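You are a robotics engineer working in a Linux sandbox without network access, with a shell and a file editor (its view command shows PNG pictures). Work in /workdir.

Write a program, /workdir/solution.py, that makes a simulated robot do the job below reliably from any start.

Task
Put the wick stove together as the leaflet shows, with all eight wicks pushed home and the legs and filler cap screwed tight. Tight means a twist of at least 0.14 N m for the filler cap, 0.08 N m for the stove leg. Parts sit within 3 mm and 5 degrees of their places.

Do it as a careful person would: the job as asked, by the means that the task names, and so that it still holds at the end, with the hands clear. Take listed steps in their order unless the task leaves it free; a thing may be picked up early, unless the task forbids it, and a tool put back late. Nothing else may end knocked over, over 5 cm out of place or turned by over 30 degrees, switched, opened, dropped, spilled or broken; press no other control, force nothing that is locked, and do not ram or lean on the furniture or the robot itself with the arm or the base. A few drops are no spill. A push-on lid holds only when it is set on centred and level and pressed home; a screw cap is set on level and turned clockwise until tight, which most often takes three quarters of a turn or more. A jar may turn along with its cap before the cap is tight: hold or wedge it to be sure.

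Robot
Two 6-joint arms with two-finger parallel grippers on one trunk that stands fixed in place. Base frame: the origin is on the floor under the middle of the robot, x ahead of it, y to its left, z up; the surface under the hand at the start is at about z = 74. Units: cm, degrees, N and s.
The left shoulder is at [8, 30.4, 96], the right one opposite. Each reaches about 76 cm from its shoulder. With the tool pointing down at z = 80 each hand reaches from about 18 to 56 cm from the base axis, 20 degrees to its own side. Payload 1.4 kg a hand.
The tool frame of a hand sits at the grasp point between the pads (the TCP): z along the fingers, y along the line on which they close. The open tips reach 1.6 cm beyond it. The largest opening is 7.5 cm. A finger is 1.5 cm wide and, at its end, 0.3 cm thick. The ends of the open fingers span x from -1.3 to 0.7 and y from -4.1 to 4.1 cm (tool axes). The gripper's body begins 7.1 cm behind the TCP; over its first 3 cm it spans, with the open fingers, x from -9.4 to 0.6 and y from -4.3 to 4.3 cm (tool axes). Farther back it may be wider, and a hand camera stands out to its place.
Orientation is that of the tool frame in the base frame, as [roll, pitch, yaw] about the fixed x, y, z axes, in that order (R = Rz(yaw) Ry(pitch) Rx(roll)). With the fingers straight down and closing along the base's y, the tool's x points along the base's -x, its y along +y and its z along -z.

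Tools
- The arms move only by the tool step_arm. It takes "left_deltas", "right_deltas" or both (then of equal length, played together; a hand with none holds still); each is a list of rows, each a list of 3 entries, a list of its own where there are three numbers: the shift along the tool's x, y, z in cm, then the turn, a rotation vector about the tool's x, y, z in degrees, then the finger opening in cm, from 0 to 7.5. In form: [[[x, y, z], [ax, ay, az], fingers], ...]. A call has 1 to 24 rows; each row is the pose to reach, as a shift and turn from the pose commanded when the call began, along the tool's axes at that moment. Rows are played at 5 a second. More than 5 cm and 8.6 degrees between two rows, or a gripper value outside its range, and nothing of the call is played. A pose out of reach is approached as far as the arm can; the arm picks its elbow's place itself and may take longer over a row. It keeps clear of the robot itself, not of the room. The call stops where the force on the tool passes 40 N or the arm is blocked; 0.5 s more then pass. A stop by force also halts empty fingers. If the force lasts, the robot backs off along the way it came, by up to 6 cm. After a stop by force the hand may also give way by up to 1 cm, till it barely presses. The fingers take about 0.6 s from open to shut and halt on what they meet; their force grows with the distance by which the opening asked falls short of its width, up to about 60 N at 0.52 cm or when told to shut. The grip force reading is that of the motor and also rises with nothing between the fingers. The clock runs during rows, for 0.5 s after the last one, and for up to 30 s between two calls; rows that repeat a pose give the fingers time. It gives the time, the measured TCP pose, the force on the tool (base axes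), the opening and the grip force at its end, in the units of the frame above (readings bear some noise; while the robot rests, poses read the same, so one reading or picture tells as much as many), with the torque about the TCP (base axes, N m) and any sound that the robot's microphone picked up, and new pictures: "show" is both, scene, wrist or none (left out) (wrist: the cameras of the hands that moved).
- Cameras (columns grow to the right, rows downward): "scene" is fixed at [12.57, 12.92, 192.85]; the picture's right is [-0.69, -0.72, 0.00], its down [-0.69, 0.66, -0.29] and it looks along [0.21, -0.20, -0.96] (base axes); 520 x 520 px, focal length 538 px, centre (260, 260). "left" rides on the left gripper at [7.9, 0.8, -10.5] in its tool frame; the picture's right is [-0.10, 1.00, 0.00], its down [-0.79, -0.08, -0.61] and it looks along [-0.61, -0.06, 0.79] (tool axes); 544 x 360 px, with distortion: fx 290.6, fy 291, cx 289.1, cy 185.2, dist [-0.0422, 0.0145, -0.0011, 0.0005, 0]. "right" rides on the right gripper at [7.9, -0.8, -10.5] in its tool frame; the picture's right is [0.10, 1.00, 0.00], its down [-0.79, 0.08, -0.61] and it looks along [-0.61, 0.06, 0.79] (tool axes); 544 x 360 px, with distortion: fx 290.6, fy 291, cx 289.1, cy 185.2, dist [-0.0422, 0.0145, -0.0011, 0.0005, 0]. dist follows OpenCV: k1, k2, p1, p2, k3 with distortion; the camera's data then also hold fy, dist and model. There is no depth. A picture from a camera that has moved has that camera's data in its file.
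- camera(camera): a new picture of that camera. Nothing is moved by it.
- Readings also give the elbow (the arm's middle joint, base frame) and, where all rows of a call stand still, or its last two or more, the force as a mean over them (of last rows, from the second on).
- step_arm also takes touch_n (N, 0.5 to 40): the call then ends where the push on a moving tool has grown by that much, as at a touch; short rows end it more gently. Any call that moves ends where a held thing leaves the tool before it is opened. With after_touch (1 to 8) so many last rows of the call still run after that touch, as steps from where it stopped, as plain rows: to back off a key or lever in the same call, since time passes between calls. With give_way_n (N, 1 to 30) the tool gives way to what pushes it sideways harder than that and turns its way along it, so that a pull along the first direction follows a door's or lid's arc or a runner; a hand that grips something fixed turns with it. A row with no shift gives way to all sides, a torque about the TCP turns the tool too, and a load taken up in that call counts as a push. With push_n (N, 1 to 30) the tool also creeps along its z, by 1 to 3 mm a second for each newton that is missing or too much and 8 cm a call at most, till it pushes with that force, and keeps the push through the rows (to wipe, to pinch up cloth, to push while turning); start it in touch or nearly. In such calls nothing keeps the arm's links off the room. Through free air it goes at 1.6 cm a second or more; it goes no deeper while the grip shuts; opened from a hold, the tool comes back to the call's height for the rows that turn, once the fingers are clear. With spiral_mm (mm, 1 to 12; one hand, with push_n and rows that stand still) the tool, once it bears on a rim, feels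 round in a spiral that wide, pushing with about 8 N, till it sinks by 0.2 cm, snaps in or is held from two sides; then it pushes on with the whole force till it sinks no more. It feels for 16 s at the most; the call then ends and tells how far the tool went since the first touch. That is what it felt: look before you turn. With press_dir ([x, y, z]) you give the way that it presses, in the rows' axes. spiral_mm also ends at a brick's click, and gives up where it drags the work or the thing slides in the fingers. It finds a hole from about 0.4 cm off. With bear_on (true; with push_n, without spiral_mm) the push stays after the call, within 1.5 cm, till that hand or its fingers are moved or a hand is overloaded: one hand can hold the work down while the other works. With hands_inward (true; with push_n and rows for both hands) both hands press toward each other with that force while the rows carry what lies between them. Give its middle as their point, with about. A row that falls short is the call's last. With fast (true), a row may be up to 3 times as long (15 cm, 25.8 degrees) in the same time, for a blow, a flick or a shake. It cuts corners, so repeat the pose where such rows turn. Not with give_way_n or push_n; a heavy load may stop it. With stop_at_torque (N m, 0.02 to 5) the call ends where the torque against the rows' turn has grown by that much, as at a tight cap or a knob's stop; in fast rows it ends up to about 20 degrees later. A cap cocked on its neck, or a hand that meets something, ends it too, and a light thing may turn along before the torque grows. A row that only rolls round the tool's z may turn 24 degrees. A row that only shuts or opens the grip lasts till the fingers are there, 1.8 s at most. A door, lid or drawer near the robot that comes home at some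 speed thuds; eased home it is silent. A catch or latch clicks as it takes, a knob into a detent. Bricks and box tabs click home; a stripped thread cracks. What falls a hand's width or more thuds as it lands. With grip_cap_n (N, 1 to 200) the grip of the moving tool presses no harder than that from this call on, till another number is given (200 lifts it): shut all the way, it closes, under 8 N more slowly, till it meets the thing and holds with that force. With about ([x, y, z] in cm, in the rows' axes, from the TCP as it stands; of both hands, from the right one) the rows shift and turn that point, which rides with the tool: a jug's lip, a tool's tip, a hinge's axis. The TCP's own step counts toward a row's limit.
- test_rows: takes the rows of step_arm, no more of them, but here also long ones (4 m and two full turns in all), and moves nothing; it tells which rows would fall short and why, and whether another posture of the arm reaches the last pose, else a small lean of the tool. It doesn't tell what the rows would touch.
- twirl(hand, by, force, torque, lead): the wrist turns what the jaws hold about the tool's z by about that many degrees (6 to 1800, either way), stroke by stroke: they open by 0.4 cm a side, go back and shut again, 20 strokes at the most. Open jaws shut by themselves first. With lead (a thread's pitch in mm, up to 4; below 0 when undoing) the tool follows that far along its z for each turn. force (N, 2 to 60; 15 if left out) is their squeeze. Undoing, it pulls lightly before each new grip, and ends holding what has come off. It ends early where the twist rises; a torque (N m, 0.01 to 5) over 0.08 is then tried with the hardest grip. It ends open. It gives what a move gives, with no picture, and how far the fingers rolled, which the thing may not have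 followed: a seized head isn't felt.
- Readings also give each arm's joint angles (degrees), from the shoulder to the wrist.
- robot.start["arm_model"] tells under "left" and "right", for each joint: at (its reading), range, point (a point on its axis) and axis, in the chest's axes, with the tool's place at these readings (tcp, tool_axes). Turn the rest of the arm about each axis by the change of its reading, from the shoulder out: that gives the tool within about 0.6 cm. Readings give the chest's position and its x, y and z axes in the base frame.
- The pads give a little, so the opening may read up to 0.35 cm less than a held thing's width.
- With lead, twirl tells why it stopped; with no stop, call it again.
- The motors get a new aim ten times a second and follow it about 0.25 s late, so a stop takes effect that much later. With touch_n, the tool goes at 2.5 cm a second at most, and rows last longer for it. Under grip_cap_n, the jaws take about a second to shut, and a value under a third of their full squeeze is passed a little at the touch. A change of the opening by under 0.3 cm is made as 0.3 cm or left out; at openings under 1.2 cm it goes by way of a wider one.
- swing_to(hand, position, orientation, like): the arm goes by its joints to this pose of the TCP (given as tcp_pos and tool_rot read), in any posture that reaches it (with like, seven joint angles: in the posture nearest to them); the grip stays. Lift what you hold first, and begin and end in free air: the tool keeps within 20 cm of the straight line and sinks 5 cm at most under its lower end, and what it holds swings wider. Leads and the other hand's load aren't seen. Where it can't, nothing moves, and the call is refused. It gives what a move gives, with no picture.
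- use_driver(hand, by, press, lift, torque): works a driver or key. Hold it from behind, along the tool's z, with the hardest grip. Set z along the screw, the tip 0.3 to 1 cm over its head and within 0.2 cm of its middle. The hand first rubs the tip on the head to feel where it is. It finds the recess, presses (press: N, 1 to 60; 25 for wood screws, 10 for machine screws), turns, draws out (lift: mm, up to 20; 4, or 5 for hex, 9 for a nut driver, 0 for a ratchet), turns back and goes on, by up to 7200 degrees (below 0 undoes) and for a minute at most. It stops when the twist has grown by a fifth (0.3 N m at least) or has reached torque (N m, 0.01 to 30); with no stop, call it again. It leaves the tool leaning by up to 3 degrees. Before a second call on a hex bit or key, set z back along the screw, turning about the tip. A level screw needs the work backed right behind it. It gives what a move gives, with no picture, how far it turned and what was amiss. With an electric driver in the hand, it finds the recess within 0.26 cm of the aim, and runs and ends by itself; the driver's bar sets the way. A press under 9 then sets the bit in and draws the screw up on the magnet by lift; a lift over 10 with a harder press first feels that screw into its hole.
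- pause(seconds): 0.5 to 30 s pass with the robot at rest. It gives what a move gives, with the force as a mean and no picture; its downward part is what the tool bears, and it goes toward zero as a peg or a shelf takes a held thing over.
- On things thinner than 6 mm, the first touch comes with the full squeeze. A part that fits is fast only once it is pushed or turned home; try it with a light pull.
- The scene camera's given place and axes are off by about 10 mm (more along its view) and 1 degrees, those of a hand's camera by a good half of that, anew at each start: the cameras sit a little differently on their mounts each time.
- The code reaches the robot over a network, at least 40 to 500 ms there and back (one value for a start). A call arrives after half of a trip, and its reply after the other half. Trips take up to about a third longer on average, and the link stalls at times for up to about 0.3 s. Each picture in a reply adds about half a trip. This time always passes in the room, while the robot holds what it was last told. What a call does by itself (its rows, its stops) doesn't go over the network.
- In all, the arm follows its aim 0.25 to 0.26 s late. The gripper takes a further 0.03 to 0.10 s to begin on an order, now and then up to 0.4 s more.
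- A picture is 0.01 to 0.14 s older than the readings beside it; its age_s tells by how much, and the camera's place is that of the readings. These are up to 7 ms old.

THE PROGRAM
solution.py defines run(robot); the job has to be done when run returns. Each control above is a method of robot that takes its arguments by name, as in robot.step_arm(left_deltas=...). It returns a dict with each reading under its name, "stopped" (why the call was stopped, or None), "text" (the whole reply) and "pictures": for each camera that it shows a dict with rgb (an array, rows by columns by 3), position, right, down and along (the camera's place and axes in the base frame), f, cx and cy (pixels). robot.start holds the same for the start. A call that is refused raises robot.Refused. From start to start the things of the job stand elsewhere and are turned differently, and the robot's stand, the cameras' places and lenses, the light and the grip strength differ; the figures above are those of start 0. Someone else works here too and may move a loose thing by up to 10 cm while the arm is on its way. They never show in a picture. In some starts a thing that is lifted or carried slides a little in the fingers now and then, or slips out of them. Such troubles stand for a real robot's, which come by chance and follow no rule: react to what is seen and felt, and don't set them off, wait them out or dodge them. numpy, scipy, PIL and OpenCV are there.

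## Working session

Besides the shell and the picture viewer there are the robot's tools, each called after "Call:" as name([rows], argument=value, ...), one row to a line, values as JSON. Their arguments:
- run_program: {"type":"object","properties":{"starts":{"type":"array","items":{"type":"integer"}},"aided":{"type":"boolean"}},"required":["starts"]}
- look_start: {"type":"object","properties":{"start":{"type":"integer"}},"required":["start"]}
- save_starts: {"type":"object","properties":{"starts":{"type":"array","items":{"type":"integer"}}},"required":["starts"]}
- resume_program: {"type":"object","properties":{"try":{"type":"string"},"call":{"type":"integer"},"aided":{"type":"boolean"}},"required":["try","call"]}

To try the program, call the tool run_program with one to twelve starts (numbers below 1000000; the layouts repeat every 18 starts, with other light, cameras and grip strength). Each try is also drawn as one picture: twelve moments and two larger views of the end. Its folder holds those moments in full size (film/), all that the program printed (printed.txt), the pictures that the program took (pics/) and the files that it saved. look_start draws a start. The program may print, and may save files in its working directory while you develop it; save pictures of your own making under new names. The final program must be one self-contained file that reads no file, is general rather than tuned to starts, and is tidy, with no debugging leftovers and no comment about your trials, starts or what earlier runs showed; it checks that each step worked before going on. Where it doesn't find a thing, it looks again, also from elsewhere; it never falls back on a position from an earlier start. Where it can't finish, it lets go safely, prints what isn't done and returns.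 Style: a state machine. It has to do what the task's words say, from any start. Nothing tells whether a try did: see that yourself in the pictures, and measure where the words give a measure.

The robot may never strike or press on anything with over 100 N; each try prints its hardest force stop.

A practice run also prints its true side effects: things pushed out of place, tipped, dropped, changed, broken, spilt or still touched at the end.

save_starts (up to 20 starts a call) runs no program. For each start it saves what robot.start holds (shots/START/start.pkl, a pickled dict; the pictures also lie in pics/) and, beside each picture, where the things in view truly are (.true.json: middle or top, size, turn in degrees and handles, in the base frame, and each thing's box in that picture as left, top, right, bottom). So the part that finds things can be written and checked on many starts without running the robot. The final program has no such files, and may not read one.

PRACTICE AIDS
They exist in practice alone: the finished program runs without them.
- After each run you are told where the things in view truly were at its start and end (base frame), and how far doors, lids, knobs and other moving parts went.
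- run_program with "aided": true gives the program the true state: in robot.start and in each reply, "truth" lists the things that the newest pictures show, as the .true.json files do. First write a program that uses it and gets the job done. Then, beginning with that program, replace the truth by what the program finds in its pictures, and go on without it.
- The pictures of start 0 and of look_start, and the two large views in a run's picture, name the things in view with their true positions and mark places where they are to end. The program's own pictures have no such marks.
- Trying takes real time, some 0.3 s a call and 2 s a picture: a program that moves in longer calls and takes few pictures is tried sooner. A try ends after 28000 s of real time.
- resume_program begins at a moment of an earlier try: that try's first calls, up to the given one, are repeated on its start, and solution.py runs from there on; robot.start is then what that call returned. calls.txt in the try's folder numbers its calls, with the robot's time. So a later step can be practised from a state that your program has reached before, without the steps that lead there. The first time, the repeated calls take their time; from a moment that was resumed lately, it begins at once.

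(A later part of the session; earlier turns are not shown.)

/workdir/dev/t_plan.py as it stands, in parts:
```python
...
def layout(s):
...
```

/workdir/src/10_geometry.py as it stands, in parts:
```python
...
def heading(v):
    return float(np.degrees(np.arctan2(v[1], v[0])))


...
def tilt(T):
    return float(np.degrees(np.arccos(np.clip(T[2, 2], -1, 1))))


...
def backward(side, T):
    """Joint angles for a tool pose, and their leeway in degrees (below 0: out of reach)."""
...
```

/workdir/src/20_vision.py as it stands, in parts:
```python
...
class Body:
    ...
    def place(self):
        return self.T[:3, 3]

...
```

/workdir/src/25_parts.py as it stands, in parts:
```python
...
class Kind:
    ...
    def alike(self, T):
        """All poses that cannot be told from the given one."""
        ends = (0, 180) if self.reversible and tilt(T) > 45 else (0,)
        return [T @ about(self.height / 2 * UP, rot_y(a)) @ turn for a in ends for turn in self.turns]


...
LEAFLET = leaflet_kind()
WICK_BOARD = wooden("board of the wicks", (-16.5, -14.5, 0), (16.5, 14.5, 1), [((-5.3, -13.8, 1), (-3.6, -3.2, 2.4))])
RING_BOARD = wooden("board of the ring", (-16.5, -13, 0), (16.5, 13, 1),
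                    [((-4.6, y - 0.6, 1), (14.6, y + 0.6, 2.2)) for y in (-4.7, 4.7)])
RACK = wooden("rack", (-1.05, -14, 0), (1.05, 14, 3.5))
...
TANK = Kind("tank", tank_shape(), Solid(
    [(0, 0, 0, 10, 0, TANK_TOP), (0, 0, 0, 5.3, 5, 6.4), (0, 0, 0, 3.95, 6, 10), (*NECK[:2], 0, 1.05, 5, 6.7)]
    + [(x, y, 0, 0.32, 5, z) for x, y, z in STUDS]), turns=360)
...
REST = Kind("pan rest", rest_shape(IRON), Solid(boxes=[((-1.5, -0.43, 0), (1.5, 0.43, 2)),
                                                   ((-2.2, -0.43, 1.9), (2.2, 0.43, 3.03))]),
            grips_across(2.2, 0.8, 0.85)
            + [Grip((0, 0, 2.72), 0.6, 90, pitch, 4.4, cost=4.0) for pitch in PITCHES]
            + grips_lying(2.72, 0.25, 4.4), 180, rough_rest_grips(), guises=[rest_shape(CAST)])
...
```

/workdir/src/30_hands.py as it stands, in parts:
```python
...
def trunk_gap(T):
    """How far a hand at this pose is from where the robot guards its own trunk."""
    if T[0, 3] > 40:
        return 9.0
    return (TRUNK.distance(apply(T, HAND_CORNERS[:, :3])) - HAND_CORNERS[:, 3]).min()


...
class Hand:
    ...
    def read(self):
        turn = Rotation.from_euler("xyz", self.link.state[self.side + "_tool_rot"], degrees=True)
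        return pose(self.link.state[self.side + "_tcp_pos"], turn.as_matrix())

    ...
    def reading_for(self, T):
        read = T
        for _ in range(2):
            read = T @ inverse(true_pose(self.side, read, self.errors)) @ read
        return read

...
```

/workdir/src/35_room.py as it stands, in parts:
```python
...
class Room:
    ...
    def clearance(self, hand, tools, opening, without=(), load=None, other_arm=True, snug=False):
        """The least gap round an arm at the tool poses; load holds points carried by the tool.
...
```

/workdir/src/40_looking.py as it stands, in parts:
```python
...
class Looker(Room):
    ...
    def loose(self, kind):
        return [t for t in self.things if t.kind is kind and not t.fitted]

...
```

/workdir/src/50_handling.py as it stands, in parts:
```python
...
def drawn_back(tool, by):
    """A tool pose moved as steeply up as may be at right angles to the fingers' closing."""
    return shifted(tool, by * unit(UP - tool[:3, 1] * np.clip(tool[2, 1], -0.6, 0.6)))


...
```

```bash
cd /workdir && cat src/50_handling.py
```

```text
# ---------------------------------------------------------------------------------------------
# Picking up, steering and screwing
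# ---------------------------------------------------------------------------------------------


STOPOVER = 12.0  # the price of putting a thing down to grip it anew
HANDY_TANK = 47.0  # how far ahead the tank may stand for all its seats to be in easy reach
SLIDING = (1.2, 0.25, 1.2, 1.5, 20.0, 1.5)  # how a thing may shift and turn between the pads
HOVER, PROBE = 0.5, 0.7  # how far above a tight spot a thing is lined up, and how deep it is tried
PECKS = [(0.0, 0)] + [(radius, angle) for radius in (0.22, 0.44) for angle in (0, 180, 60, 240, 120, 300)]


class Plan:
    """Which hand takes a thing how, and the thing's poses (of all that are alike) at both ends."""

    def __init__(self, thing, starts, goals):
        """The cheapest of the ways to hold the thing that both ends have in common."""
        self.thing, self.price, self.direct = thing, np.inf, True
        self.depth, self.turned, self.setbacks = None, 0, 0  # how far the thing has got
        for hand, grip in filter(goals.get, starts):
            (first, start), (last, goal) = starts[hand, grip], goals[hand, grip]
            if first + last + grip.cost < self.price:
                self.hand, self.grip, self.start, self.goal = hand, grip, start, goal
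                self.price = first + last + grip.cost


def offset(kind, T, goal):
    """How far a part's foot is from a goal: sideways, upwards, and in degrees."""
    off = inverse(goal) @ T
    angle = tilt(off) if kind.round else min(gap(off, turn)[1] for turn in kind.turns)
    return norm(off[:2, 3]), off[2, 3], angle


def drawn_back(tool, by):
    """A tool pose moved as steeply up as may be at right angles to the fingers' closing."""
    return shifted(tool, by * unit(UP - tool[:3, 1] * np.clip(tool[2, 1], -0.6, 0.6)))


def ready_pose(kind, grip, T):
    """From where the tool goes in to a grip: from above or, for a wall, from the open end."""
    depth = kind.height - grip.T[2, 3] + 2.9
    if grip.width < 0.5:
        return shifted(T @ grip.T, depth * T[:3, 2])
    return drawn_back(T @ grip.T, depth if tilt(T) < 45 else kind.lying[2, 3] + 2.6)


class Worker(Looker):
    """The room, with the skills that all steps share."""

    def __init__(self, link):
        super().__init__(link)
        self.work_site = None  # points that the watching hand must see, and tool poses that it must leave free
        self.shunned = []  # hands and grips that have failed

    # Planning

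    def plan(self, things, goal, drop, sweep=0):
        """The first move on the cheapest way to bring one of the things to the goal.

        The thing comes down on the goal from a height of drop, and there swings round by sweep.
        """
        kind = things[0].kind
        holds = list(itertools.product(self.hands, kind.grips))
        goals = self.ways(things[0], goal, holds, drop, sweep)
        best = self.first_move({t: self.ways(t, t.T, holds, self.lift_for(t)) for t in things}, holds, goals)
        for thing in things:
            if best.price == np.inf:
                rough = self.ways(thing, thing.T, itertools.product(self.hands, kind.rough_grips), 3.0)
                handiest = sorted(rough, key=lambda hold: rough[hold][0] + hold[1].cost)[:8]
                best = self.first_move({thing: rough}, holds + handiest, goals)
        if best.price == np.inf:
            things[0].lost = True
            raise Trouble(f"no hand can bring the {kind.name} to its place")
        return best

    def first_move(self, starts, holds, goals):
        """The best plan from the things' starts, straight to the goal or by way of one or two stopovers."""
        plans, some = [Plan(thing, start, goals) for thing, start in starts.items()], next(iter(starts))
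        if any(starts.values()) and min(plan.price for plan in plans) > STOPOVER + 5:
            stops = [(self.ways(some, T, holds, 3.0), price) for T, price in self.stopovers(some.kind)]
            last = [price + Plan(None, stop, goals).price for stop, price in stops]
            for (stop, price), direct in zip(stops, last):
                onward = min([direct] + [price + Plan(None, stop, b).price + end for (b, _), end in zip(stops, last)])
                for thing, start in starts.items():
                    plans.append(Plan(thing, start, stop))
                    plans[-1].price, plans[-1].direct = plans[-1].price + onward, False
        return min(plans, key=lambda plan: plan.price)

    def place_aside(self, plan):
        """The handiest pose in which the held thing can be put down."""
        options = [(extra + price, goal) for T, extra in self.stopovers(plan.thing.kind)
                   for price, goal in self.ways(plan.thing, T, [(plan.hand, plan.grip)], 3.0).values()]
        return min(options, key=lambda option: option[0])[1] if options else None

    def ways(self, thing, T, holds, rise, sweep=0.0):
        """For each hand and grip that can hold the thing at a pose: a price, and the best of all poses alike."""
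        ways, poses = {}, thing.kind.alike(T)
        for hand, grip in holds:
            best = np.inf
            for bound, k in sorted((strain(hand, P @ grip.T, grip.rough), k) for k, P in enumerate(poses)):
                price = self.price(hand, thing, grip, poses[k], rise, sweep) if bound < best else np.inf
                if price < best:
                    best, ways[hand, grip] = price, (price, poses[k])
        return ways

    def price(self, hand, thing, grip, T, rise, sweep):
        """How awkward and cramped it is to hold the thing so, and to raise and swing it."""
        tools = [drawn_back(T @ grip.T, height) for height in (0, rise / 2, rise)]
        if tilt(T) > 45 and grip.width < 0.5:
            tools.append(ready_pose(thing.kind, grip, T))
        elif tilt(T) > 45 and abs(tools[0][2, 1]) > 0.2 and thing.kind.round:
            return np.inf
        price = max(strain(hand, tool, grip.rough) for tool in tools) + 8 * self.shunned.count((hand, grip))
        if price < np.inf:
            room = self.clearance(hand, tools, grip.opening, [thing], other_arm=False, snug=grip.rough)
            price += 4 * max(0, 1.0 - room) if room > 0.1 else np.inf
        if price < np.inf and sweep:
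            low, high = self.swing(hand, thing, tools[0], T[:3, 3], grip.opening, sweep / 2, 15)
            price += 3 * (sweep / (high - low) - 1) if high - low >= 30 else np.inf
        return price

    def free_spots(self, radius, count):
        """Level places on and between the boards with nothing near them, handy for both arms first."""
        front = max(board.place[0] for board in self.boards) - 15 + radius
        places = self.ground(self.tank.place, self.tank.place[0] - front, 8, 32)[::5, ::5].reshape(-1, 3)
        rings = [polar(r, a, 0.7) for r in np.arange(0, radius + 3.1, 1.0) for a in range(0, 360, 20)]
        probes = places[:, None] + rings
        free = self.distance(probes.reshape(-1, 3), self.standing()).reshape(len(places), -1).min(1) > 0.6
        places = places[free & (np.ptp(self.level(probes), axis=1) == 0)]
        reach = np.max([np.abs(norm((places - arm_root(hand.side))[:, :2]) - 40) for hand in self.hands], 0)
        spots = []
        for place in places[np.argsort(reach)]:
            if len(spots) < count and all(norm(place - spot) > 8 for spot in spots):
                spots.append(place)
        return spots

    def stopovers(self, kind):
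        """Poses in which a part may be put down for a new grip, each with its price."""
        spots = self.free_spots(kind.radius, 5) if kind is not WICK else []
        stands = [(spot, STOPOVER) for spot in spots]
        if kind is REST:
            stands += [(apply(self.tank.T, polar(8.7, a + b, RING_FOOT + 0.33)), 1.5 * STOPOVER)
                       for a in (0, 120, 240) for b in (-28, 28)]
        stops = [(pose(spot, rot_z(a)), price) for spot, price in stands for a in range(0, 1 if kind.round else 180, 30)]
        if any(tilt(thing.T) > 45 for thing in self.loose(kind)) or kind is WICK:
            stops += [(pose(spot, rot_z(a)) @ kind.lying, 1.2 * STOPOVER) for spot in self.free_spots(kind.height / 2, 2)
                      for a in range(0, 180 if kind.reversible else 360, 45)]
        return stops

    def swing(self, hand, thing, tool, axis, opening, most, step):
        """The angles between which the tool can swing round an upright axis."""
        def free(angle):
            T = about(axis, rot_z(angle)) @ tool
            return (strain(hand, T) < np.inf
                    and self.clearance(hand, [T], opening, [thing], other_arm=False) > 0.15)

        angles = np.arange(step, most + 1, step)
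        return [way * step * len(list(itertools.takewhile(free, way * angles))) for way in (-1, 1)]

    def on_stove(self, thing):
        return norm((thing.place - self.tank.place)[:2]) < 10

    def lift_for(self, thing):
        """How far a thing must come up to be free of what it stands in."""
        if self.on_stove(thing):
            return max(3.0, 1.0 + max(t.place[2] + t.kind.height for t in self.things if t.fitted) - thing.place[2])
        return 4.5 if thing.kind in (WICK, LEG) else 3.0

    # Picking up and letting go

    def make_way(self, hand, tools):
        """Parks the other hand unless it is well clear of this one at the tool poses."""
        other = self.other(hand)
        balls = np.stack([arm_balls(hand.side, T, WIDEST) for T in tools])
        if arms_apart(balls, arm_balls(other.side, other.tool, other.opening)) < 4:
            self.park(other)

    def move(self, hand, goal, within=0.3):
        """Travels to the goal, and has the other hand make way if need be."""
        self.make_way(hand, [goal])
        path = self.route(hand, goal)
        if path is None:
            self.park(self.other(hand))
        self.travel(hand, goal, within, path)

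    def locate(self, plan):
        """Looks at the thing from just above, or else from near there, till its pose is sure."""
        thing, hand, grip = plan.thing, plan.hand, plan.grip
        thing.T, hand.asked, misses = plan.start, grip.opening, 0
        self.make_way(hand, [thing.T @ grip.T])
        for _ in range(4):
            self.move(hand, self.vantage(hand, thing, ready_pose(thing.kind, grip, thing.T), 0.4 * misses))
            before = thing.T
            if self.pin_down(thing, [hand.shot()], 0.15, 4, self.scenery(hand, [thing]), 22) < 0.42:
                thing.T, misses = before, misses + 1
            elif np.dot(gap(before @ grip.T, thing.T @ grip.T), (1, 0.15)) < 0.7:
                return
            if misses == 2:
                thing.lost = True
                self.blanks.append((thing.kind, thing.middle))
                raise Trouble(f"the {thing.kind.name} is not where it was")

    def grasp(self, plan):
        thing, hand, grip = plan.thing, plan.hand, plan.grip
        self.locate(plan)
        above, tool = ready_pose(thing.kind, grip, thing.T), thing.T @ grip.T
        if hand.joints_for(tool)[1] < -2 or self.clearance(hand, [tool], grip.opening, [thing], snug=True) < -0.5:
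            raise Trouble(f"the {thing.kind.name} cannot be gripped that way")
        if gap(hand.tool, above)[0] > 1.5:
            hand.asked += 1.2 * (self.clearance(hand, [tool], grip.opening + 1.2, [thing]) > 0.2)
            self.move(hand, above)
        hand.glide([between(above, tool, 0.15), tool], 1.0, 0.15)
        width = hand.grip(0)
        if not max(0.05, grip.width - 0.45) < width < grip.width + grip.slack + 0.45:
            thing.lost = True
            raise Trouble(f"the fingers missed the {thing.kind.name}")
        thing.T = tool @ grip.hold
        hand.load, hand.hold, hand.held_width = thing, inverse(hand.tool) @ thing.T, width
        hand.hold[1, 3] = grip.hold[1, 3]

    def let_go(self, hand, opening, rise):
        here, hand.load = hand.tool, None
        hand.follow([here])
        hand.grip(opening)
        if gap(hand.aim, hand.read)[0] > 0.5:
            hand.aim = hand.read
        hand.follow([raised(here, rise)], 1.5)

    def put_down(self, plan):
        """Sets the held thing down on a level surface."""
        hand, thing, tool = plan.hand, plan.thing, plan.goal @ plan.grip.T
        self.move(hand, drawn_back(tool, 4.5 if thing.kind is WICK else 2.5))
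        match([hand.shot()], [thing], [0.4, 0.05, 0.4, 1, 5, 5], 0.75, 6, hand.tool, 14,
              others=self.scenery(hand, [thing]))
        hand.hold = inverse(hand.tool) @ thing.T
        down = (tool @ hand.hold)[:3, :3] @ plan.goal[2, :3]
        goal = pose(plan.goal[:3, 3], turn_onto(unit(down), UP) @ (tool @ hand.hold)[:3, :3])
        hand.glide([raised(goal @ inverse(hand.hold), 0.8)], 1.0, 0.2)
        hand.follow([raised(goal @ inverse(hand.hold), -0.35)], step=0.4, rest=1)
        self.let_go(hand, plan.grip.opening, 3.5)
        thing.T = goal

    def way_in(self):
        """How far the tank should come nearer, without passing the table's edge."""
        return self.tank.place[0] - max(HANDY_TANK, self.table_edge() + 11)

    def draw_tank_near(self):
        """Pulls a far tank in by its neck, as far as the way is free."""
        tank, rim = self.tank, np.array([polar(10, a, 0.8) for a in range(90, 271, 10)])

        def run(angle):
            steps = np.arange(0.0, self.way_in(), 0.5)
            gaps = [self.distance(tank.place + rim + polar(d, angle), self.standing([tank])).min() for d in steps]
            return 0.5 * len(list(itertools.takewhile(lambda room: room > min(0.7, gaps[0] - 0.1), gaps)))

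        angle = max((180, 172, 188, 164, 196), key=run)
        if run(angle) < 3:
            return
        neck, way = Thing(TANK_NECK, tank.T @ pose(NECK - UP)), polar(run(angle), angle)
        holds = list(itertools.product(self.hands, TANK_NECK.grips))
        self.things.remove(tank)
        plan = Plan(neck, *(self.ways(neck, T, holds, 3.0) for T in (neck.T, shifted(neck.T, way))))
        self.things.append(tank)
        if plan.price < np.inf:
            hand, tool = plan.hand, plan.start @ plan.grip.T
            hand.asked = plan.grip.opening
            self.move(hand, raised(tool, 3.0))
            self.follow_stove(hand)
            tool = shifted(tool, apply(tank.T, NECK - UP) - neck.place)
            hand.glide([raised(tool, 2.0), tool], 1.0, 0.15)
            hand.grip(0)
            before = hand.tool
            hand.follow([shifted(tool, way)], 0.8, rest=2)
            tank.T = shifted(tank.T, (hand.tool - before)[:3, 3] * (1, 1, 0))
            self.let_go(hand, plan.grip.opening, 5.0)
            self.find_stove(hand)

    # Steering by eye

    def watch(self, hand, anew=False):
        """Sets the other hand to see the work from the side, across the line of sight from this hand."""
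        watcher, (points, tools) = self.other(hand), self.work_site
        middle, distance = points.mean(0), 20 + 0.7 * np.ptp(points, axis=0).max()
        balls = np.stack([arm_balls(hand.side, T, hand.opening + 2) for T in tools])
        eye = apply(tools[0], hand.mount[:3, 3])

        def cost(T):
            room = arms_apart(balls, arm_balls(watcher.side, T, WIDEST))
            crossing = abs(sind(heading(middle - apply(T, watcher.mount[:3, 3])) - heading(middle - eye)))
            stale = 3.0 * (anew and gap(T, watcher.tool)[0] < 8)
            return 6 * (1 - crossing) + max(0, 7 - room) + stale if room > 4 else np.inf

        watcher.asked = WIDEST
        views = self.viewpoints(watcher, points, [hand.load], distance, 50, cost)
        best = list(itertools.islice(views, 1))
        if anew or not best or np.dot(gap(best[0], watcher.tool), (1, 0.15)) > 9 or cost(watcher.tool) > cost(best[0]) + 1:
            self.go_to_any(watcher, itertools.chain(best, views))

    def two_views(self, hand):
        """Shots of the work from the hand and from the watching hand, set right by the stove."""
        own = self.anchored(hand)[0]
        for loose in (1.0, 1.5, 2.0):
            side, anchored = self.anchored(self.other(hand), loose)
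            if anchored:
                return [own, side]
            self.watch(hand, anew=True)
        raise Trouble("the stove is not where it was")

    def sight(self, thing, hand):
        """Where the cameras see a thing in or under a hand, in relation to the stove; None if they do not."""
        shots = self.two_views(hand)
        tool = shots[0].T @ inverse(hand.mount)
        others = [t for t in self.things if t.shape and t is not thing] + gripper_bodies(tool, hand.opening)
        lean, pivot = (1.5, pose(tool[:3, 3])) if hand.load else (0.5, pose(thing.middle))
        usual = np.array([0.25, 0.25, 0.25, lean, lean, FLAT if thing.kind.round else 1.5])
        guesses = [(usual, pivot, 3, (8, 0)), (3.5 * usual, pivot, 3, (28, 10)), (SLIDING, tool, 12, (28, 10))]
        best, seen = Fit(np.eye(4), 0.0, 0), None
        for spread, frame, tries, jump in guesses[:3 if hand.load else 2]:
            body = Body(thing.shape, tool @ hand.hold if hand.load else thing.T)
            outcome = match(shots, [body], spread, 0.7, tries, frame, others=others, jump=jump)
            if outcome.good(max(0.45, best.agreement + 0.08)):
                best, seen = outcome, body.T
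            if best.good(0.62):
                break
        if seen is not None and hand.load:
            hand.hold = inverse(tool) @ seen
            thing.T = hand.tool @ hand.hold
        return seen

    def pose_to_bring(self, hand, goal):
        """Looks at the held thing. Gives the tool pose that brings it to the goal, and the way left."""
        thing = hand.load
        seen = self.sight(thing, hand)
        hand.check_load()
        if seen is None:
            raise Trouble(f"the {thing.kind.name} is not seen in the fingers")
        if thing.kind.round:
            goal = pose(goal[:3, 3], turn_onto(seen[:3, 2], goal[:3, 2]) @ seen[:3, :3])
        return goal @ inverse(seen) @ hand.tool, offset(thing.kind, seen, goal)

    def steer(self, hand, goal, within):
        """Brings the held thing to the goal by eye. Gives the tool's pose for that."""
        for _ in range(4):
            tool, (aside, height, angle) = self.pose_to_bring(hand, goal)
            if aside < within and abs(height) < 0.6 and angle < 1.5:
                break
            hand.glide([raised(tool, max(0, min(height, 0.8))), tool], 1.0, 0.15)
        hand.settle(tool, 0.15)
        return tool

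    def thread(self, hand, mouth, depth):
        """Brings the held thing past a tight spot, which it meets at the pose mouth, a depth above its seat.

        A thing that catches there is lifted and tried a little aside. Gives the tool's pose at the mouth.
        """
        unsure = heading(mouth[:3, 3] - apply(self.other(hand).tool, self.other(hand).mount[:3, 3]))
        for radius, angle in PECKS:
            aim = shifted(mouth, polar(radius, unsure + angle))
            tool = raised(self.steer(hand, raised(aim, HOVER), 0.2), -HOVER)
            hand.settle(raised(tool, -PROBE), 0.15, 0.3)
            short, allowed = hand.tool[2, 3] - tool[2, 3] + PROBE, 0.27 + max(0.0, PROBE - depth)
            upright, (_, height, lean) = self.pose_to_bring(hand, raised(aim, -PROBE))
            if short < allowed and height + hand.load.kind.radius * sind(lean) < allowed + 0.15:
                return raised(upright, PROBE)
            hand.follow([raised(tool, HOVER + 0.2)], 1.0)
        raise Trouble(f"the {hand.load.kind.name} does not go in")

    @staticmethod
    def lower(hand, end, beyond):
        """Lets the held thing down to the tool pose, and tells what is left of the way."""
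        hand.follow([raised(end, -beyond)], step=0.5, rest=1, touch_n=16)
        hand.check_load()
        return hand.tool[2, 3] - end[2, 3]

    @staticmethod
    def push_home(hand, depth):
        """Works the held thing down a tube, with a wiggle against binding. Tells what is left of the depth."""
        end = raised(hand.tool, -depth)
        for T in line(hand.tool, raised(end, -0.8), 1.2):
            if hand.settle(T, 0.3) or hand.force[2] > 24:
                break
        return hand.tool[2, 3] - end[2, 3]

    # Screwing

    def screw(self, hand, thing, grip, torque):
        """Turns the held thing clockwise, stroke by stroke, till fresh grips turn it no further."""
        start, axis = raised(thing.T @ grip.T, -0.15), thing.place
        low, high = self.swing(hand, thing, start, axis, grip.opening, 65, 5)
        hand.load, stops = None, 0

        def arc(a, b, tool=start):
            return [about(axis, rot_z(x)) @ tool for x in np.linspace(a, b, 16)[1:]]

        hand.follow(arc(0, low, raised(hand.tool, -0.3)), stop_at_torque=2 * torque)
        angle = heading((hand.tool @ inverse(start))[:3, 0])
        total = -angle
        for _ in range(2200 // max(30, int(high - low))):
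            hand.grip(grip.opening)
            back = min(high, max(angle, low + 45)) if stops else high
            hand.follow(arc(angle, back), turn=24, fast=True)
            hand.grip(0)
            quick = total + back - low < 900 and not stops
            stopped = hand.follow(arc(back, low), turn=18 if quick else 4 if stops else 8, fast=quick,
                                  stop_at_torque=torque * (2 if stops else 1))
            if abs(hand.opening - grip.width) > 0.45 or stopped and "torque" not in stopped:
                raise Trouble(f"the fingers lost the {thing.kind.name}")
            angle = heading((hand.tool @ inverse(start))[:3, 0])
            total, stops = total + back - angle, stops + 1 if stopped else 0
            if stops >= 3 and back - angle < 30:
                return total
        hand.load, hand.hold = thing, grip.hold
        raise Trouble(f"the {thing.kind.name} does not come tight")
```

```bash
cd /workdir && cat src/60_assembly.py; cat dev/t_plan.py; cat dev/x4.py
```

```text
# ---------------------------------------------------------------------------------------------
# The assembly, as a state machine
# ---------------------------------------------------------------------------------------------

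PATIENCE = 7  # how often things may go wrong on the way to one seat


class Seat:
    """A part's place on the tank, and the way into it as heights above that place.

    mouths: where the part meets a tight spot. set_on: where it stands before it is pushed or screwed home.
    """

    def __init__(self, kind, T, mouths, set_on=0.0, torque=0.0):
        self.kind, self.T, self.mouths, self.set_on, self.torque = kind, T, mouths, set_on, torque
        self.entry, self.thing = mouths[0] + 1.7, None


def leaflet_seats():
    """All seats, in the order of the leaflet."""
    def at(point, z):
        return pose((point[0], point[1], z))

    return ([Seat(CAP, at(NECK, TANK_TOP), [1.05], 0.48, 0.25)]
            + [Seat(WICK, at(tube, WICK_FOOT), [8.0], 6.5) for tube in TUBES]
            + [Seat(NARROW, pose(7.5 * UP), [4.9, 2.5]), Seat(SPREADER, pose(13.95 * UP), [0.65]),
               Seat(WIDE, pose(6.45 * UP), [10.0, 5.95, 3.55]), Seat(CASING, pose(5.55 * UP), [10.7, 0.85])]
            + [Seat(LEG, at(stud, TANK_TOP), [1.18], 0.33, 0.15) for stud in STUDS]
            + [Seat(RING, pose(RING_FOOT * UP), [1.1])]
            + [Seat(REST, raised(slot, RING_FOOT + 0.33), [0.86]) for slot in SLOTS])


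class Assembly(Worker):
    """Each state is a method that returns the next state, or raises Trouble."""

    def __init__(self, link):
        super().__init__(link)
        self.seats, self.seat, self.job, self.troubles = leaflet_seats(), None, None, 0
        self.surveyed = False

    def open_seats(self):
        return [seat for seat in self.seats if seat.thing is None]

    def goal(self, height=0.0):
        """The pose of the part in hand, a height above its seat."""
        return raised(self.tank.T @ self.job.in_tank, height)

    def start(self):
        self.survey()
        self.surveyed, self.troubles = True, 0
        return self.arrange

    def arrange(self):
        """Brings a far tank within reach, after moving any part that stands in its way."""
        self.job = None
        if self.way_in() < 3:
            return self.choose
        track = [Thing(TANK, shifted(self.tank.T, (-d, 0, 0))) for d in np.linspace(2, self.way_in(), 3)]
        for thing in [t for kind in COUNTS for t in self.loose(kind)]:
            if self.level(thing.place) == TABLE and norm((track[-1].place - thing.place)[:2]) < 10.7 + thing.kind.radius:
                self.things += track
                spots = self.free_spots(thing.kind.radius, 1)
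                del self.things[-len(track):]
                if spots and self.troubles < 3:
                    self.job = self.plan([thing], pose(spots[0]), 3.0)
                    self.job.direct = False
                    return self.pick_up
        self.draw_tank_near()
        return self.choose

    def choose(self):
        """Takes the next seat of the leaflet; of several alike, the farthest."""
        self.job, self.troubles = None, 0
        if not self.open_seats():
            return self.finish
        alike = [seat for seat in self.open_seats() if seat.kind is self.open_seats()[0].kind]
        source = np.mean([t.place for t in self.loose(alike[0].kind)] or [self.tank.place], 0)
        shoulder = arm_root(self.nearest_hand(source).side)
        self.seat = max(alike, key=lambda seat: norm(apply(self.tank.T, seat.T[:3, 3]) - shoulder))
        return self.fetch

    def fetch(self):
        seat, self.job = self.seat, None
        if not self.loose(seat.kind):
            self.search(seat.kind, self.tank.place)
        things = sorted(self.loose(seat.kind), key=lambda thing: norm(thing.place - self.tank.place))
        things = things[:1 if self.on_stove(things[0]) else 3]
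        self.job = self.plan(things, self.tank.T @ seat.T, seat.entry, 120 * bool(seat.torque))
        self.job.in_tank = inverse(self.tank.T) @ self.job.goal
        return self.pick_up

    def pick_up(self):
        job = self.job
        self.grasp(job)
        job.hand.glide([drawn_back(job.hand.tool, self.lift_for(job.thing))], 1.5, 1.0)
        return self.carry if job.direct else self.stop_over

    def stop_over(self):
        self.put_down(self.job)
        return self.fetch if self.seat else self.arrange

    def carry(self):
        seat, hand = self.seat, self.job.hand
        tools = [self.goal(height) @ inverse(hand.hold) for height in (seat.mouths[-1], seat.entry + 1, 0)]
        if seat.torque:
            tools += [about(self.goal()[:3, 3], rot_z(a)) @ tools[-1] for a in (-65, -30, 30, 65)]
        hull = apply(self.goal(seat.mouths[-1] + HOVER), seat.kind.hull)
        marks = apply(self.tank.T, [polar(r, a, z) for a in range(0, 360, 60) for r, z in [(7, max(7, seat.T[2, 3]))]])
        self.work_site = np.vstack([hull[::1 + len(hull) // 12], marks]), tools
        self.move(hand, self.goal(seat.entry) @ inverse(hand.hold))
        self.watch(hand)
        return self.insert

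    def insert(self):
        """Brings the part past each tight spot, and lets it down."""
        seat, job, hand = self.seat, self.job, self.job.hand
        for height, lower in zip(seat.mouths, [h + HOVER for h in seat.mouths[1:]] + [seat.set_on]):
            tool = raised(self.thread(hand, self.goal(height), height - seat.set_on), lower - height)
            left = self.lower(hand, tool, 0.25 * (lower == seat.set_on))
            if left > 0.45 and seat.kind is not WICK:
                raise Trouble(f"the {seat.kind.name} does not go down")
        job.thing.T, job.depth = tool @ hand.hold, seat.set_on + left
        return self.fasten if seat.torque else self.press if seat.set_on else self.release

    def press(self):
        self.job.depth = max(0, self.push_home(self.job.hand, self.job.depth))
        return self.release

    def fasten(self):
        self.job.turned += self.screw(self.job.hand, self.job.thing, self.job.grip, self.seat.torque)
        self.job.depth = 0
        return self.release

    def release(self):
        job = self.job
        self.let_go(job.hand, job.grip.opening, job.thing.kind.height - job.grip.T[2, 3] + 3.2)
        job.thing.T = self.goal()
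        return self.inspect

    def inspect(self):
        """Makes sure that the part sits where it belongs. One that came tight after many turns does."""
        seat, job, thing = self.seat, self.job, self.job.thing
        self.follow_stove(self.other(job.hand))
        if job.turned < 600 and not self.sits_right():
            self.watch(job.hand, anew=True)
            if not self.sits_right():
                raise Trouble(f"the {seat.kind.name} does not sit right")
        thing.T, thing.fitted, seat.thing = self.goal(), True, thing
        return self.choose

    def sits_right(self):
        seat, job, thing = self.seat, self.job, self.job.thing
        thing.T = self.goal(job.depth or 0.0)
        seen = self.sight(thing, job.hand)
        thing.lost = seen is None
        if thing.lost:
            return False
        aside, height, lean = offset(seat.kind, seen, self.goal())
        thing.T, job.depth = seen, max(0.0, height) if seat.set_on and aside < 1.0 else None
        return aside < 0.6 and height + seat.kind.radius * sind(lean) < 0.4 and lean < 6

    def regrip(self):
        """Takes hold again of a part that is on its seat but not yet home."""
        job = self.job
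        job.start = self.goal(job.depth)
        self.grasp(job)
        return self.fasten if self.seat.torque else self.press

    def recover(self):
        """Gets the hands free of what went wrong, finds what was lost, and takes the step up again."""
        job = self.job
        if not self.surveyed:
            return self.start
        if job and job.hand.load:
            return self.try_again
        if job:
            self.let_go(job.hand, job.grip.opening, 4.0)
        if job and norm((job.hand.tool[:3, 3] - self.tank.place)[:2]) < 15:
            self.follow_stove(self.other(job.hand))
        if job and job.depth is not None and self.seat.set_on and not job.thing.lost:
            return self.regrip
        self.job = None
        for thing in [t for t in self.things if t.lost]:
            self.things.remove(thing)
            self.search(thing.kind, thing.middle)
        return self.fetch if self.seat else self.arrange

    def try_again(self):
        """Lifts the part in hand off the stove for a new try. After the second, it is put down for another grip."""
        job = self.job
        job.setbacks, job.depth = job.setbacks + 1, None
        if job.direct and self.on_stove(job.thing):
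            rise = self.goal(self.seat.entry)[2, 3] - job.thing.place[2]
            job.hand.follow([raised(job.hand.tool, max(0, rise))], 1.0)
            self.follow_stove(self.other(job.hand))
        if job.setbacks > 1 and self.divert():
            self.shunned.append((job.hand, job.grip))
        return self.carry if job.direct else self.stop_over

    def divert(self):
        """Sends the part in hand to a free place instead of its goal, if there is one."""
        goal = self.place_aside(self.job)
        if goal is not None:
            self.job.goal, self.job.direct = goal, False
        return goal is not None

    def give_up(self):
        """Puts down what is held, where that can be done."""
        if self.job and self.job.hand.load:
            if not self.divert():
                self.job.goal = self.job.start
            self.put_down(self.job)
        return self.finish

    def finish(self):
        for hand in self.hands:
            if hand.load or hand.asked == 0:
                self.let_go(hand, hand.opening + 1.5, 4.0)
        for hand in sorted(self.hands, key=lambda hand: -norm(hand.tool[:3, 3] - (45, 0, TABLE))):
            self.park(hand)

    def work(self, state):
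        while state:
            try:
                state = state()
            except (Trouble, ValueError, cv2.error) as trouble:
                print(f"{state.__name__}: {trouble}")
                self.troubles += 1
                ways_on = [self.recover] * PATIENCE + [self.give_up, self.give_up, self.finish, self.finish, None]
                state = ways_on[self.troubles - 1]
        left = [seat.kind.name for seat in self.open_seats()]
        print("Not fitted: " + ", ".join(left) if left else "The stove is put together.")


def run(robot):
    assembly = Assembly(Link(robot))
    assembly.work(assembly.start)
exec(open('/workdir/dev/surv.py').read())
NAMES={'narrow pierced sleeve':NARROW,'flame spreader':SPREADER,'wide pierced sleeve':WIDE,'burner casing':CASING,'pan rest':REST}
K={k.name:k for k in globals().values() if isinstance(k,Kind)}
def layout(s):
    S=surv(s); w=Assembly(FL(S['start'])); w.things=[Thing(K[n],T) for n,T in pickle.load(open(f'/workdir/dev/lay{s}.pkl','rb'))]
    w.tank=w.things[0]; w.tank.fitted=True; w.boards=w.things[1:3]
    tt=[t for t in S['all'] if t['name']=='stove tank'][0]; M=w.tank.T@inverse(pose((*tt['centre'][:2],74),rot_z(tt['yaw']+90)))
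    for t in S['all']:
        if t['name'] in NAMES:
            k=NAMES[t['name']]; c=apply(M,t['centre']); L=[x for x in w.things if x.kind is k]
            if min([norm(x.middle-c) for x in L],default=99)>2:
                if len(L)==COUNTS[k]: w.things.remove(L[-1])
                R=rot_z(t['yaw'])@(rot_x(90) if t['tilt']>60 else np.eye(3)); w.things.append(Thing(k,pose(c,R)@pose(-k.height/2*UP)))
    for t in w.loose(REST):
        if abs(wrap(tilt(t.T),90))<4:
            k=2 if tilt(t.T)<45 else 1; t.T=about(t.middle,turn_onto(t.T[:3,k]*np.sign(t.T[2,k]),UP))@t.T; t.T=raised(t.T,w.level(t.middle)-apply(t.T,REST.hull)[:,2].min())
    if w.missing(CAP): w.things.append(Thing(CAP,pose((22,47,74))))
    return w
if __name__=='__main__':
  for s in map(int,sys.argv[1:]):
    w=layout(s); out=[]; t0=time.time(); w.things=[t for t in w.things if t.place[0]>18]; w.draw_tank_near=lambda:0
    while w.arrange()!=w.choose: w.job.thing.T=w.job.goal; out.append(f'clear {w.job.thing.kind.name} {w.job.goal[:3,3]}')
    w.tank.T[0,3]-=w.way_in()*(w.way_in()>=3)
    while w.open_seats():
        w.choose(); seat=w.seat
        if not w.loose(seat.kind): seat.thing=1; continue
        txt=seat.kind.name.split()[-1][:3]+':'
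        for hop in range(4):
            things=sorted(w.loose(seat.kind),key=lambda t:norm(t.place-w.tank.place))[:3]; thing=things[0]
            try: p=w.plan(things,w.tank.T@seat.T,seat.entry,120*bool(seat.torque))
            except Trouble: txt+=f'NONE{thing.place[:2].round().astype(int)}t{tilt(thing.T):.0f}'; break
            thing=p.thing; thing.T=p.goal; sw=''
            if p.direct and seat.torque: lo,hi=w.swing(p.hand,thing,p.goal@p.grip.T,p.goal[:3,3],p.grip.opening,65,5); sw=f'/{hi-lo}'
            txt+=f"{p.hand.side[0]}{p.grip.tag}{sw}"+(f'({p.price:.0f})' if p.price>12 else '')
            if p.direct: break
            txt+=f">{'F' if p.goal[2,3]>85 else 'T'}{'l' if tilt(p.goal)>45 else ''}>"
        if seat.kind in (CAP,REST) or p.price>12 or 'NONE' in txt or '>' in txt: out.append(txt)
        thing.T=w.tank.T@seat.T; thing.fitted=True; seat.thing=thing
    print(s,w.tank.place[:2].round(),' '.join(out).replace('wic:',''),'%.0fs'%(time.time()-t0),flush=True)
# full run with checkpoints and truth notes; RESUME='path' continues from a checkpoint; UNTIL=n stops after n seats
TRUE={'filler cap':'filler cap','wick':'cotton wick','narrow sleeve':'narrow pierced sleeve','flame spreader':'flame spreader','wide sleeve':'wide pierced sleeve','casing':'burner casing','leg':'stove leg','top ring':'top ring','pan rest':'pan rest'}
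def true_offset(w):
    L=w.hands[0].link.state.get('truth',[]); tank=[t for t in L if t['name']=='stove tank']
    if not tank or not w.seat: return ''
    F=pose((*tank[0]['centre'][:2],74),rot_z(tank[0]['yaw']+90)); want=w.seat.T[:3,3]+w.seat.kind.height/2*UP
    P=[(apply(inverse(F),t['centre'])-want,t.get('tilt')) for t in L if t['name']==TRUE[w.seat.kind.name]]
    return min(P,key=lambda p:norm(p[0])) if P else ''
def _state(name):
    f=getattr(Assembly,name)
    def g(self):
        if name=='choose':
            checkpoint(self,f'{len(self.seats)-len(self.open_seats())} done')
            if len(self.seats)-len(self.open_seats())>=globals().get('UNTIL',99): return None
        else: note('--',name,self.seat.kind.name if self.seat else '',true_offset(self) if name in('fasten','press','release','recover') else '')
        try: r=f(self)
        except Trouble as e: note('!! TROUBLE',e); checkpoint(self,'trouble',True); raise
        except Exception: note('!! TROUBLE EXC',traceback.format_exc()); raise
        if name=='inspect': note('   TRUE',true_offset(self))
        if name=='start':
            for t in self.things:
                if t.kind is not WICK: note('THING',t.kind.name,t.middle,round(tilt(t.T)),round(heading(t.T[:3,0])))
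        return r
    g.__name__=name; setattr(Assembly,name,g)
for n in [n for n,f in vars(Assembly).items() if callable(f) and f.__code__.co_argcount==1 and n not in('open_seats','sits_right','divert')]: _state(n)
_plan=Worker.plan
def _p(self,*a,**k):
    t=time.time(); p=_plan(self,*a,**k); note('   PLAN',p.thing.kind.name,p.thing.place,'%.0fs'%(time.time()-t),p.hand.side,p.grip.tag,p.grip.width,round(p.price,1),'' if p.direct else p.goal[:3,3]); return p
Worker.plan=_p
_bring=Worker.pose_to_bring
def _b(self,*a):
    r=_bring(self,*a); note('   OFF',np.array(r[1])); return r
Worker.pose_to_bring=_b
_offset=offset
def offset(*a):
    r=_offset(*a)
    if sys._getframe(1).f_code.co_name=='sits_right': note('   INSPECT',np.array(r))
    return r
_screw=Worker.screw
def _s(self,*a):
    r=_screw(self,*a); note('   SCREWED',round(r)); return r
Worker.screw=_s
_push=Worker.push_home
def _ph(*a):
    r=_push(*a); note('   PUSHED',round(r,2)); return r
Worker.push_home=staticmethod(_ph)
_steer=Worker.steer
def _st(self,*a):
    note('   PECK'); return _steer(self,*a)
Worker.steer=_st
_vant=Looker.vantage
def _v(self,hand,thing,T,change):
    V=_vant(self,hand,thing,T,change)
    if gap(V,T)[0]>.01: note('   VANTAGE',np.array(gap(V,T)).round())
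    return V
Looker.vantage=_v
def body(robot):
    link=Link(robot)
    if 'RESUME' in globals():
        w=restore(RESUME,link); fresh=leaflet_seats()
        for a,b in zip(w.seats,fresh): b.thing=a.thing
        w.seats=fresh; w.work(w.choose)
    else:
        w=Assembly(link); w.seats=[x for x in w.seats if x.kind not in globals().get('SKIP',())]; w.work(w.start)
run=dev_run(body)
```

```bash
cd /workdir && cat /tmp/t5.py; cat dev/surv.py | head -40; cat dev/cp.py; cat dev/sum.sh; cat dev/build.py
```

```text
exec(open('/workdir/dev/t_plan.py').read().split("if __name__")[0])
w=layout(10); w.things=[t for t in w.things if t.kind in (TANK,REST,RACK,WICK_BOARD,RING_BOARD,LEAFLET)]
r=[t for t in w.things if t.kind is REST][-1]; h=w.hands[1]; print(r.place,w.boards[1].place)
S=surv(10); print([(t['name'],t['centre'],t['yaw']) for t in S['all'] if t['name'] in('pan rest','stove tank')])
for dx in (-.5,0,.5):
  out=[]
  for skew in range(-50,51,10):
    for roll in range(-50,51,10):
      for pitch in range(-40,60,10):
        g=Grip((0,0,2.7-abs(roll)/75),.4,0,pitch,.85,1.1,0,skew=skew,roll=roll)
        for T in REST.alike(shifted(r.T,(dx,0,0))):
            way=T[:3,:3]@rot_z(skew)@rot_x(roll)@UP; tools=[shifted(T@g.T,z*way) for z in (0,1.7,3.4)]
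            lee=min(backward('right',x)[1] for x in tools); tg=min(trunk_gap(x) for x in tools)
            if lee>-3 and tg>-.5: c=w.clearance(h,tools,g.opening,[r],other_arm=False); out.append((min(lee,4*tg,30*c),skew,roll,pitch,lee,tg,c,*backward('right',tools[0])[0]))
  print(dx); print(np.array(sorted(out,reverse=True)[:6]).round(1))
exec(open('/workdir/dev/lib.py').read())
from show import rundir
def surv(s):
    d=rundir(f'{16 if s<9 else 17}_{s}'); S=pickle.load(open(d+'/survey.pkl','rb')); NPIC=pickle.load(open(d+'/fits.pkl','rb'))[1]
    F=sorted(glob.glob(d+'/pics/*.png'),key=lambda f:int(os.path.basename(f).split('_')[0]))
    def picture(call):
        f=F[call[2]-NPIC][:-4]; p=json.load(open(f+'.json')); p['rgb']=cv2.imread(f+'.png')[...,::-1]; return p
    S['pic']=picture; seen=[]
    for t in S['truth']+[t for l in S['looks'] for t in l[3]]:
        if not any(t['name']==u['name'] and norm(np.array(t['centre'])-u['centre'])<.5 for u in seen): seen.append(t)
    S['all']=seen
    return S
class FL:
    def __init__(s,r): s.state=dict(r)
def prepared(s):
    """calibrated shots of layout s (cached)"""
    S=surv(s); link=FL(S['start']); w=Worker(link); H={h.side:h for h in w.hands}; K={k.name:k for k in globals().values() if isinstance(k,Kind)}
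    cache=f'/tmp/prep{s}.pkl'
    def shot(l):
        h=H[l[0]]; tool=true_pose(h.side,l[1],h.errors); return Shot(S['pic'](l[2]),tool@h.mount,gripper_bodies(tool,WIDEST))
    w.things=[Thing(K[n],T) for n,T in S['things'][:4]]; w.tank=w.things[0]; w.tank.fitted=True; scene=Shot(S['pic'](S['scene']),stated_camera(S['pic'](S['scene'])),())
    if os.path.exists(cache):
        C=pickle.load(open(cache,'rb')); scene.T=C['scene']
        for h in w.hands: h.errors,h.mount=C[h.side]
        for t,T in zip(w.things,C['things']): t.T=T
    else:
        sight=[]
        for h in w.hands:
            L=[l for l in S['looks'] if l[0]==h.side]; ok=h.find_mount([shot(l) for l in L[:5]]); A=[]
            for l in L:
                sh=shot(l); b=Body(TANK.shape,w.tank.T); F=match([sh],[b],[1,1,1,3,3,3],.75,6,raised(b.T,8),jump=40,reaches=(8,5,3.5,2.5,2,2)); A.append(F.agreement)
                if F.good(.68,150): sight.append((h,l[1],inverse(sh.T)@b.T))
            print(s,h.side,ok,np.round(A,2))
        old=w.tank.T; new=calibrate(w.hands,sight,old)
        move=new@inverse(old); scene.T=move@scene.T
        for t in w.things: t.T=move@t.T
        shots=[shot(l) for l in S['looks']]
        for b in w.things[2:]:
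            F=match(shots,[b],[1,1,.01,.01,.01,2],.6,2,others=[w.tank],jump=10); print('   board',round(F.agreement,2),b.place)
        B=[Body(t.shape,t.T) for t in w.things if t.kind is not LEAFLET]; F=match([scene],B,[1,1,2,1.5,1.5,1.5],.7,3,jump=8); scene.T=inverse(F.motion)@scene.T; print('   scene',round(F.agreement,2),F.motion[:3,3])
# world(run, n): the Assembly at a checkpoint, with a fake link whose readings follow the aims
exec(open('/workdir/dev/refit.py').read())
class FL:
    def __init__(s): s.state={}
def put(hand,T,opening=None):
    st=hand.link.state; st[hand.side+'_tcp_pos']=T[:3,3].tolist(); st[hand.side+'_tool_rot']=Rotation.from_matrix(T[:3,:3]).as_euler('xyz',degrees=True).tolist(); hand.aim=T
    st[hand.side+'_opening']=(hand.held_width if hand.load else hand.asked) if opening is None else opening; st[hand.side+'_force']=[0,0,0]
def world(run,n):
    link=FL(); SH=shapes()
    class U(pickle.Unpickler):
        def persistent_load(self,p):
            if p[0]=='kind': return [k for k in globals().values() if isinstance(k,Kind) and k.name==p[1]][0]
            if p[0]=='shape': return SH[p[1]]
            return link if p[0]=='link' else globals()[p[1]]
    if n<0: n=sorted(int(f[:-4]) for f in os.listdir(rundir(run)+'/cp'))[-n-1]
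    w=U(open(f'{rundir(run)}/cp/{n}.pkl','rb')).load()
    for h in w.hands: put(h,h.aim)
    return w
#!/bin/bash
# sum.sh run(3 digits) [starts] : one line per seat
r=$1; shift; S="$@"; [ -z "$S" ] && S=$(ls -d /workdir/runs/${r}_start* | sed 's/.*start//' | sort -n)
for s in $S; do echo "=== $s"; python3 - /workdir/runs/${r}_start$s/log.txt "${ONLY:-}" <<'PY'
import sys,re
out=[];t='0';t0=0
for l in open(sys.argv[1]):
    l=re.sub(r'\s+',' ',l.replace('array','').strip()); m=re.match(r'#\d+ t(\d+)',l)
    if m:
        t=int(m[1])
        if 'spiral' in l: out.append('spiral')
    elif l.startswith('PLAN'): m=re.match(r'PLAN (.*?) \[(.*?)\] (\d+)s (.)\S+ (\S+) (\S+) (\S+)(.*)',l); out.append(f"{m[1].split()[0]}({','.join('%.0f'%float(x) for x in m[2].split()[:2])}) {m[4]}{m[5]}"+(' via '+m[8] if m[8].strip() else ''))
    elif l.startswith('INSPECT'): out.append('I'+l[8:].replace('[ ','['))
    elif l.startswith('PECK'): out[-1:]=[out[-1]+'p'] if out and set(out[-1])=={'p'} else out[-1:]+['p']
    elif l.startswith('VANTAGE'): out.append('V')
    elif l.startswith('PUSHED'): out.append('L'+l[7:])
    elif l.startswith('SCREWED'): out.append(l[8:]+'d')
    elif l.startswith('TRUE (('): out.append('T'+re.sub(r'[()\[\] ]','',l[4:]))
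    elif l.startswith('!! TROUBLE'): out.append('!'+l[11:].replace('the ','')+'@'+str(t))
    elif l.startswith(('Traceback','real')) or 'Error' in l: out.append(l[:80])
    elif l.startswith('== check'):
        s=' '.join(out)
        if not sys.argv[2] or '!' in s or 'spiral' in s or 'via' in s: print(f"#{l.split()[2]} {t-t0}s",s[:700])
        out=[];t0=t
print('end t',t,' '.join(out)[:900])
PY
done
import sys,glob
# build.py [extra files...] : src/*.py (+ dev/hooks.py + extras) -> solution.py ; KEY=VALUE args are appended
src='\n\n'.join(open(f).read().strip('\n')+'\n' for f in sorted(glob.glob('/workdir/src/*.py')))
files=[a for a in sys.argv[1:] if '=' not in a]
exec(open('/workdir/dev/tag.py').read())
if files: src=tagged(src)+open('/workdir/dev/hooks.py').read()+''.join('\n'+a+'\n' for a in sys.argv[1:] if '=' in a)+''.join('\n'+open('/workdir/dev/'+f).read() for f in files)
compile(src,'solution.py','exec'); open('/workdir/solution.py','w').write(src); print(len(src.splitlines()),'lines')
```

```bash
cd /workdir && cat > /tmp/t6.py <<'E'
exec(open('/workdir/dev/t_plan.py').read().split("if __name__")[0])
s=int(sys.argv[1]); w=layout(s); w.things=[t for t in w.things if t.kind in (TANK,REST,RACK,WICK_BOARD,RING_BOARD,LEAFLET)]
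for t in w.things: print(t.kind.name,t.place.round(1),round(tilt(t.T)),round(heading(t.T[:3,0])))
for r in w.loose(REST):
    ways=w.ways(r,r.T,itertools.product(w.hands,REST.grips+REST.rough_grips),3.0)
    print(r.place.round(1),len(ways),[(h.side[0],g.tag,round(p[0],1)) for (h,g),p in sorted(ways.items(),key=lambda x:x[1][0])[:8]])
    if not ways:
        out=[]
        for h in w.hands:
          for g in REST.grips+REST.rough_grips:
            for T in REST.alike(r.T):
                tools=[drawn_back(T@g.T,z) for z in (0,1.5,3)]
                lee=min(backward(h.side,h.reading_for(x))[1] for x in tools); tg=min(trunk_gap(x) for x in tools)
                if lee>-5 and tg>-1: c=w.clearance(h,tools,g.opening,[r],other_arm=False,snug=True); out.append((round(min(lee,4*tg,30*c),1),g.tag,round(lee,1),round(tg,2),round(c,2)))
        for o in sorted(out,reverse=True)[:8]: print(o)
E
python3 /tmp/t6.py 2 & python3 /tmp/t6.py 10 > /tmp/o10; wait; cat /tmp/o10
```

```text
tank [38.4  9.1 74. ] 0 -9
board of the ring [42.8 36.2 74. ] 0 0
board of the wicks [ 43.2 -22.8  74. ] 0 2
leaflet [62.9 16.  74. ] 0 5
rack [ 29.2 -22.9  75. ] 0 2
pan rest [ 42.9 -37.8  74.3] 8 161
pan rest [ 25.4 -11.6  74. ] 0 115
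pan rest [ 60.6 -21.7  74.4] 90 100
[ 42.9 -37.8  74.3] 1182 [('r', '40', np.float64(0.0)), ('r', '45', np.float64(0.0)), ('r', '35', np.float64(0.0)), ('r', '40', np.float64(0.0)), ('r', '35', np.float64(0.0)), ('r', '45', np.float64(0.0)), ('r', '40', np.float64(0.0)), ('r', '35', np.float64(0.0))]
[ 25.4 -11.6  74. ] 353 [('r', '20s-30', np.float64(3.2)), ('r', '10s-20', np.float64(3.2)), ('r', '25s-30', np.float64(3.2)), ('r', '15s-20', np.float64(3.3)), ('r', '5s-30', np.float64(3.3)), ('r', '5s-20', np.float64(3.3)), ('r', '30s-30', np.float64(3.3)), ('r', '15s-30', np.float64(3.4))]
[ 60.6 -21.7  74.4] 47 [('r', '35eL', np.float64(3.0)), ('r', '35L', np.float64(3.0)), ('r', '40eL', np.float64(3.0)), ('r', '40L', np.float64(3.0)), ('r', '30eL', np.float64(3.0)), ('r', '30L', np.float64(3.0)), ('r', '45eL', np.float64(3.0)), ('r', '45L', np.float64(3.0))]
tank [39.9  7.8 74. ] 0 -6
board of the ring [39.5 36.1 74. ] 0 -3
board of the wicks [ 39.  -22.1  74. ] 0 -1
leaflet [60.4  4.7 74. ] 0 -3
rack [ 25.  -21.6  75. ] 0 -1
pan rest [24.2 -1.7 74. ] 0 5
pan rest [17.3 15.2 74. ] 0 -1
pan rest [ 19.5 -31.5  74. ] 0 71
[24.2 -1.7 74. ] 965 [('r', '0s50r15', np.float64(0.2)), ('l', '-20s-40r-15', np.float64(0.3)), ('l', '-15s-40r-15', np.float64(0.4)), ('r', '-10s20r15', np.float64(0.4)), ('l', '-10s-40r-15', np.float64(0.4)), ('r', '5s50r15', np.float64(0.6)), ('l', '-10s-50r-15', np.float64(0.6)), ('l', '-5s-50r-15', np.float64(0.6))]
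[17.3 15.2 74. ] 0 []
(np.float64(-5.2), '55s-50r30', 22.9, np.float64(-0.17), np.float64(-0.17))
(np.float64(-6.8), '55s50r-30', 7.0, np.float64(-0.18), np.float64(-0.23))
(np.float64(-7.0), '50s50r-30', 11.3, np.float64(-0.23), np.float64(-0.23))
(np.float64(-8.5), '45s50r-30', 15.3, np.float64(-0.28), np.float64(-0.28))
(np.float64(-9.6), '40s-50r30', 3.5, np.float64(-0.32), np.float64(-0.32))
(np.float64(-10.0), '40s50r-30', 19.1, np.float64(-0.33), np.float64(-0.33))
(np.float64(-10.1), '50s40r-30', 5.5, np.float64(-0.34), np.float64(-0.34))
(np.float64(-11.4), '35s50r-30', 22.6, np.float64(-0.38), np.float64(-0.38))
[ 19.5 -31.5  74. ] 0 []
(np.float64(0.0), '15r30', 33.3, np.float64(0.17), np.float64(0.0))
(np.float64(-1.6), '20r30', 30.5, np.float64(-0.05), np.float64(-0.05))
(np.float64(-2.5), '50s-20', 4.6, np.float64(-0.08), np.float64(-0.08))
(np.float64(-2.9), '45s-20', -1.2, np.float64(-0.1), np.float64(-0.1))
(np.float64(-2.9), '25s10r30', 21.5, np.float64(0.04), np.float64(-0.1))
(np.float64(-2.9), '20s10r30', 25.2, np.float64(0.19), np.float64(-0.1))
(np.float64(-2.9), '15s10r30', 28.7, np.float64(0.32), np.float64(-0.1))
(np.float64(-4.0), '30s10r30', 17.6, np.float64(-0.13), np.float64(-0.13))
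```

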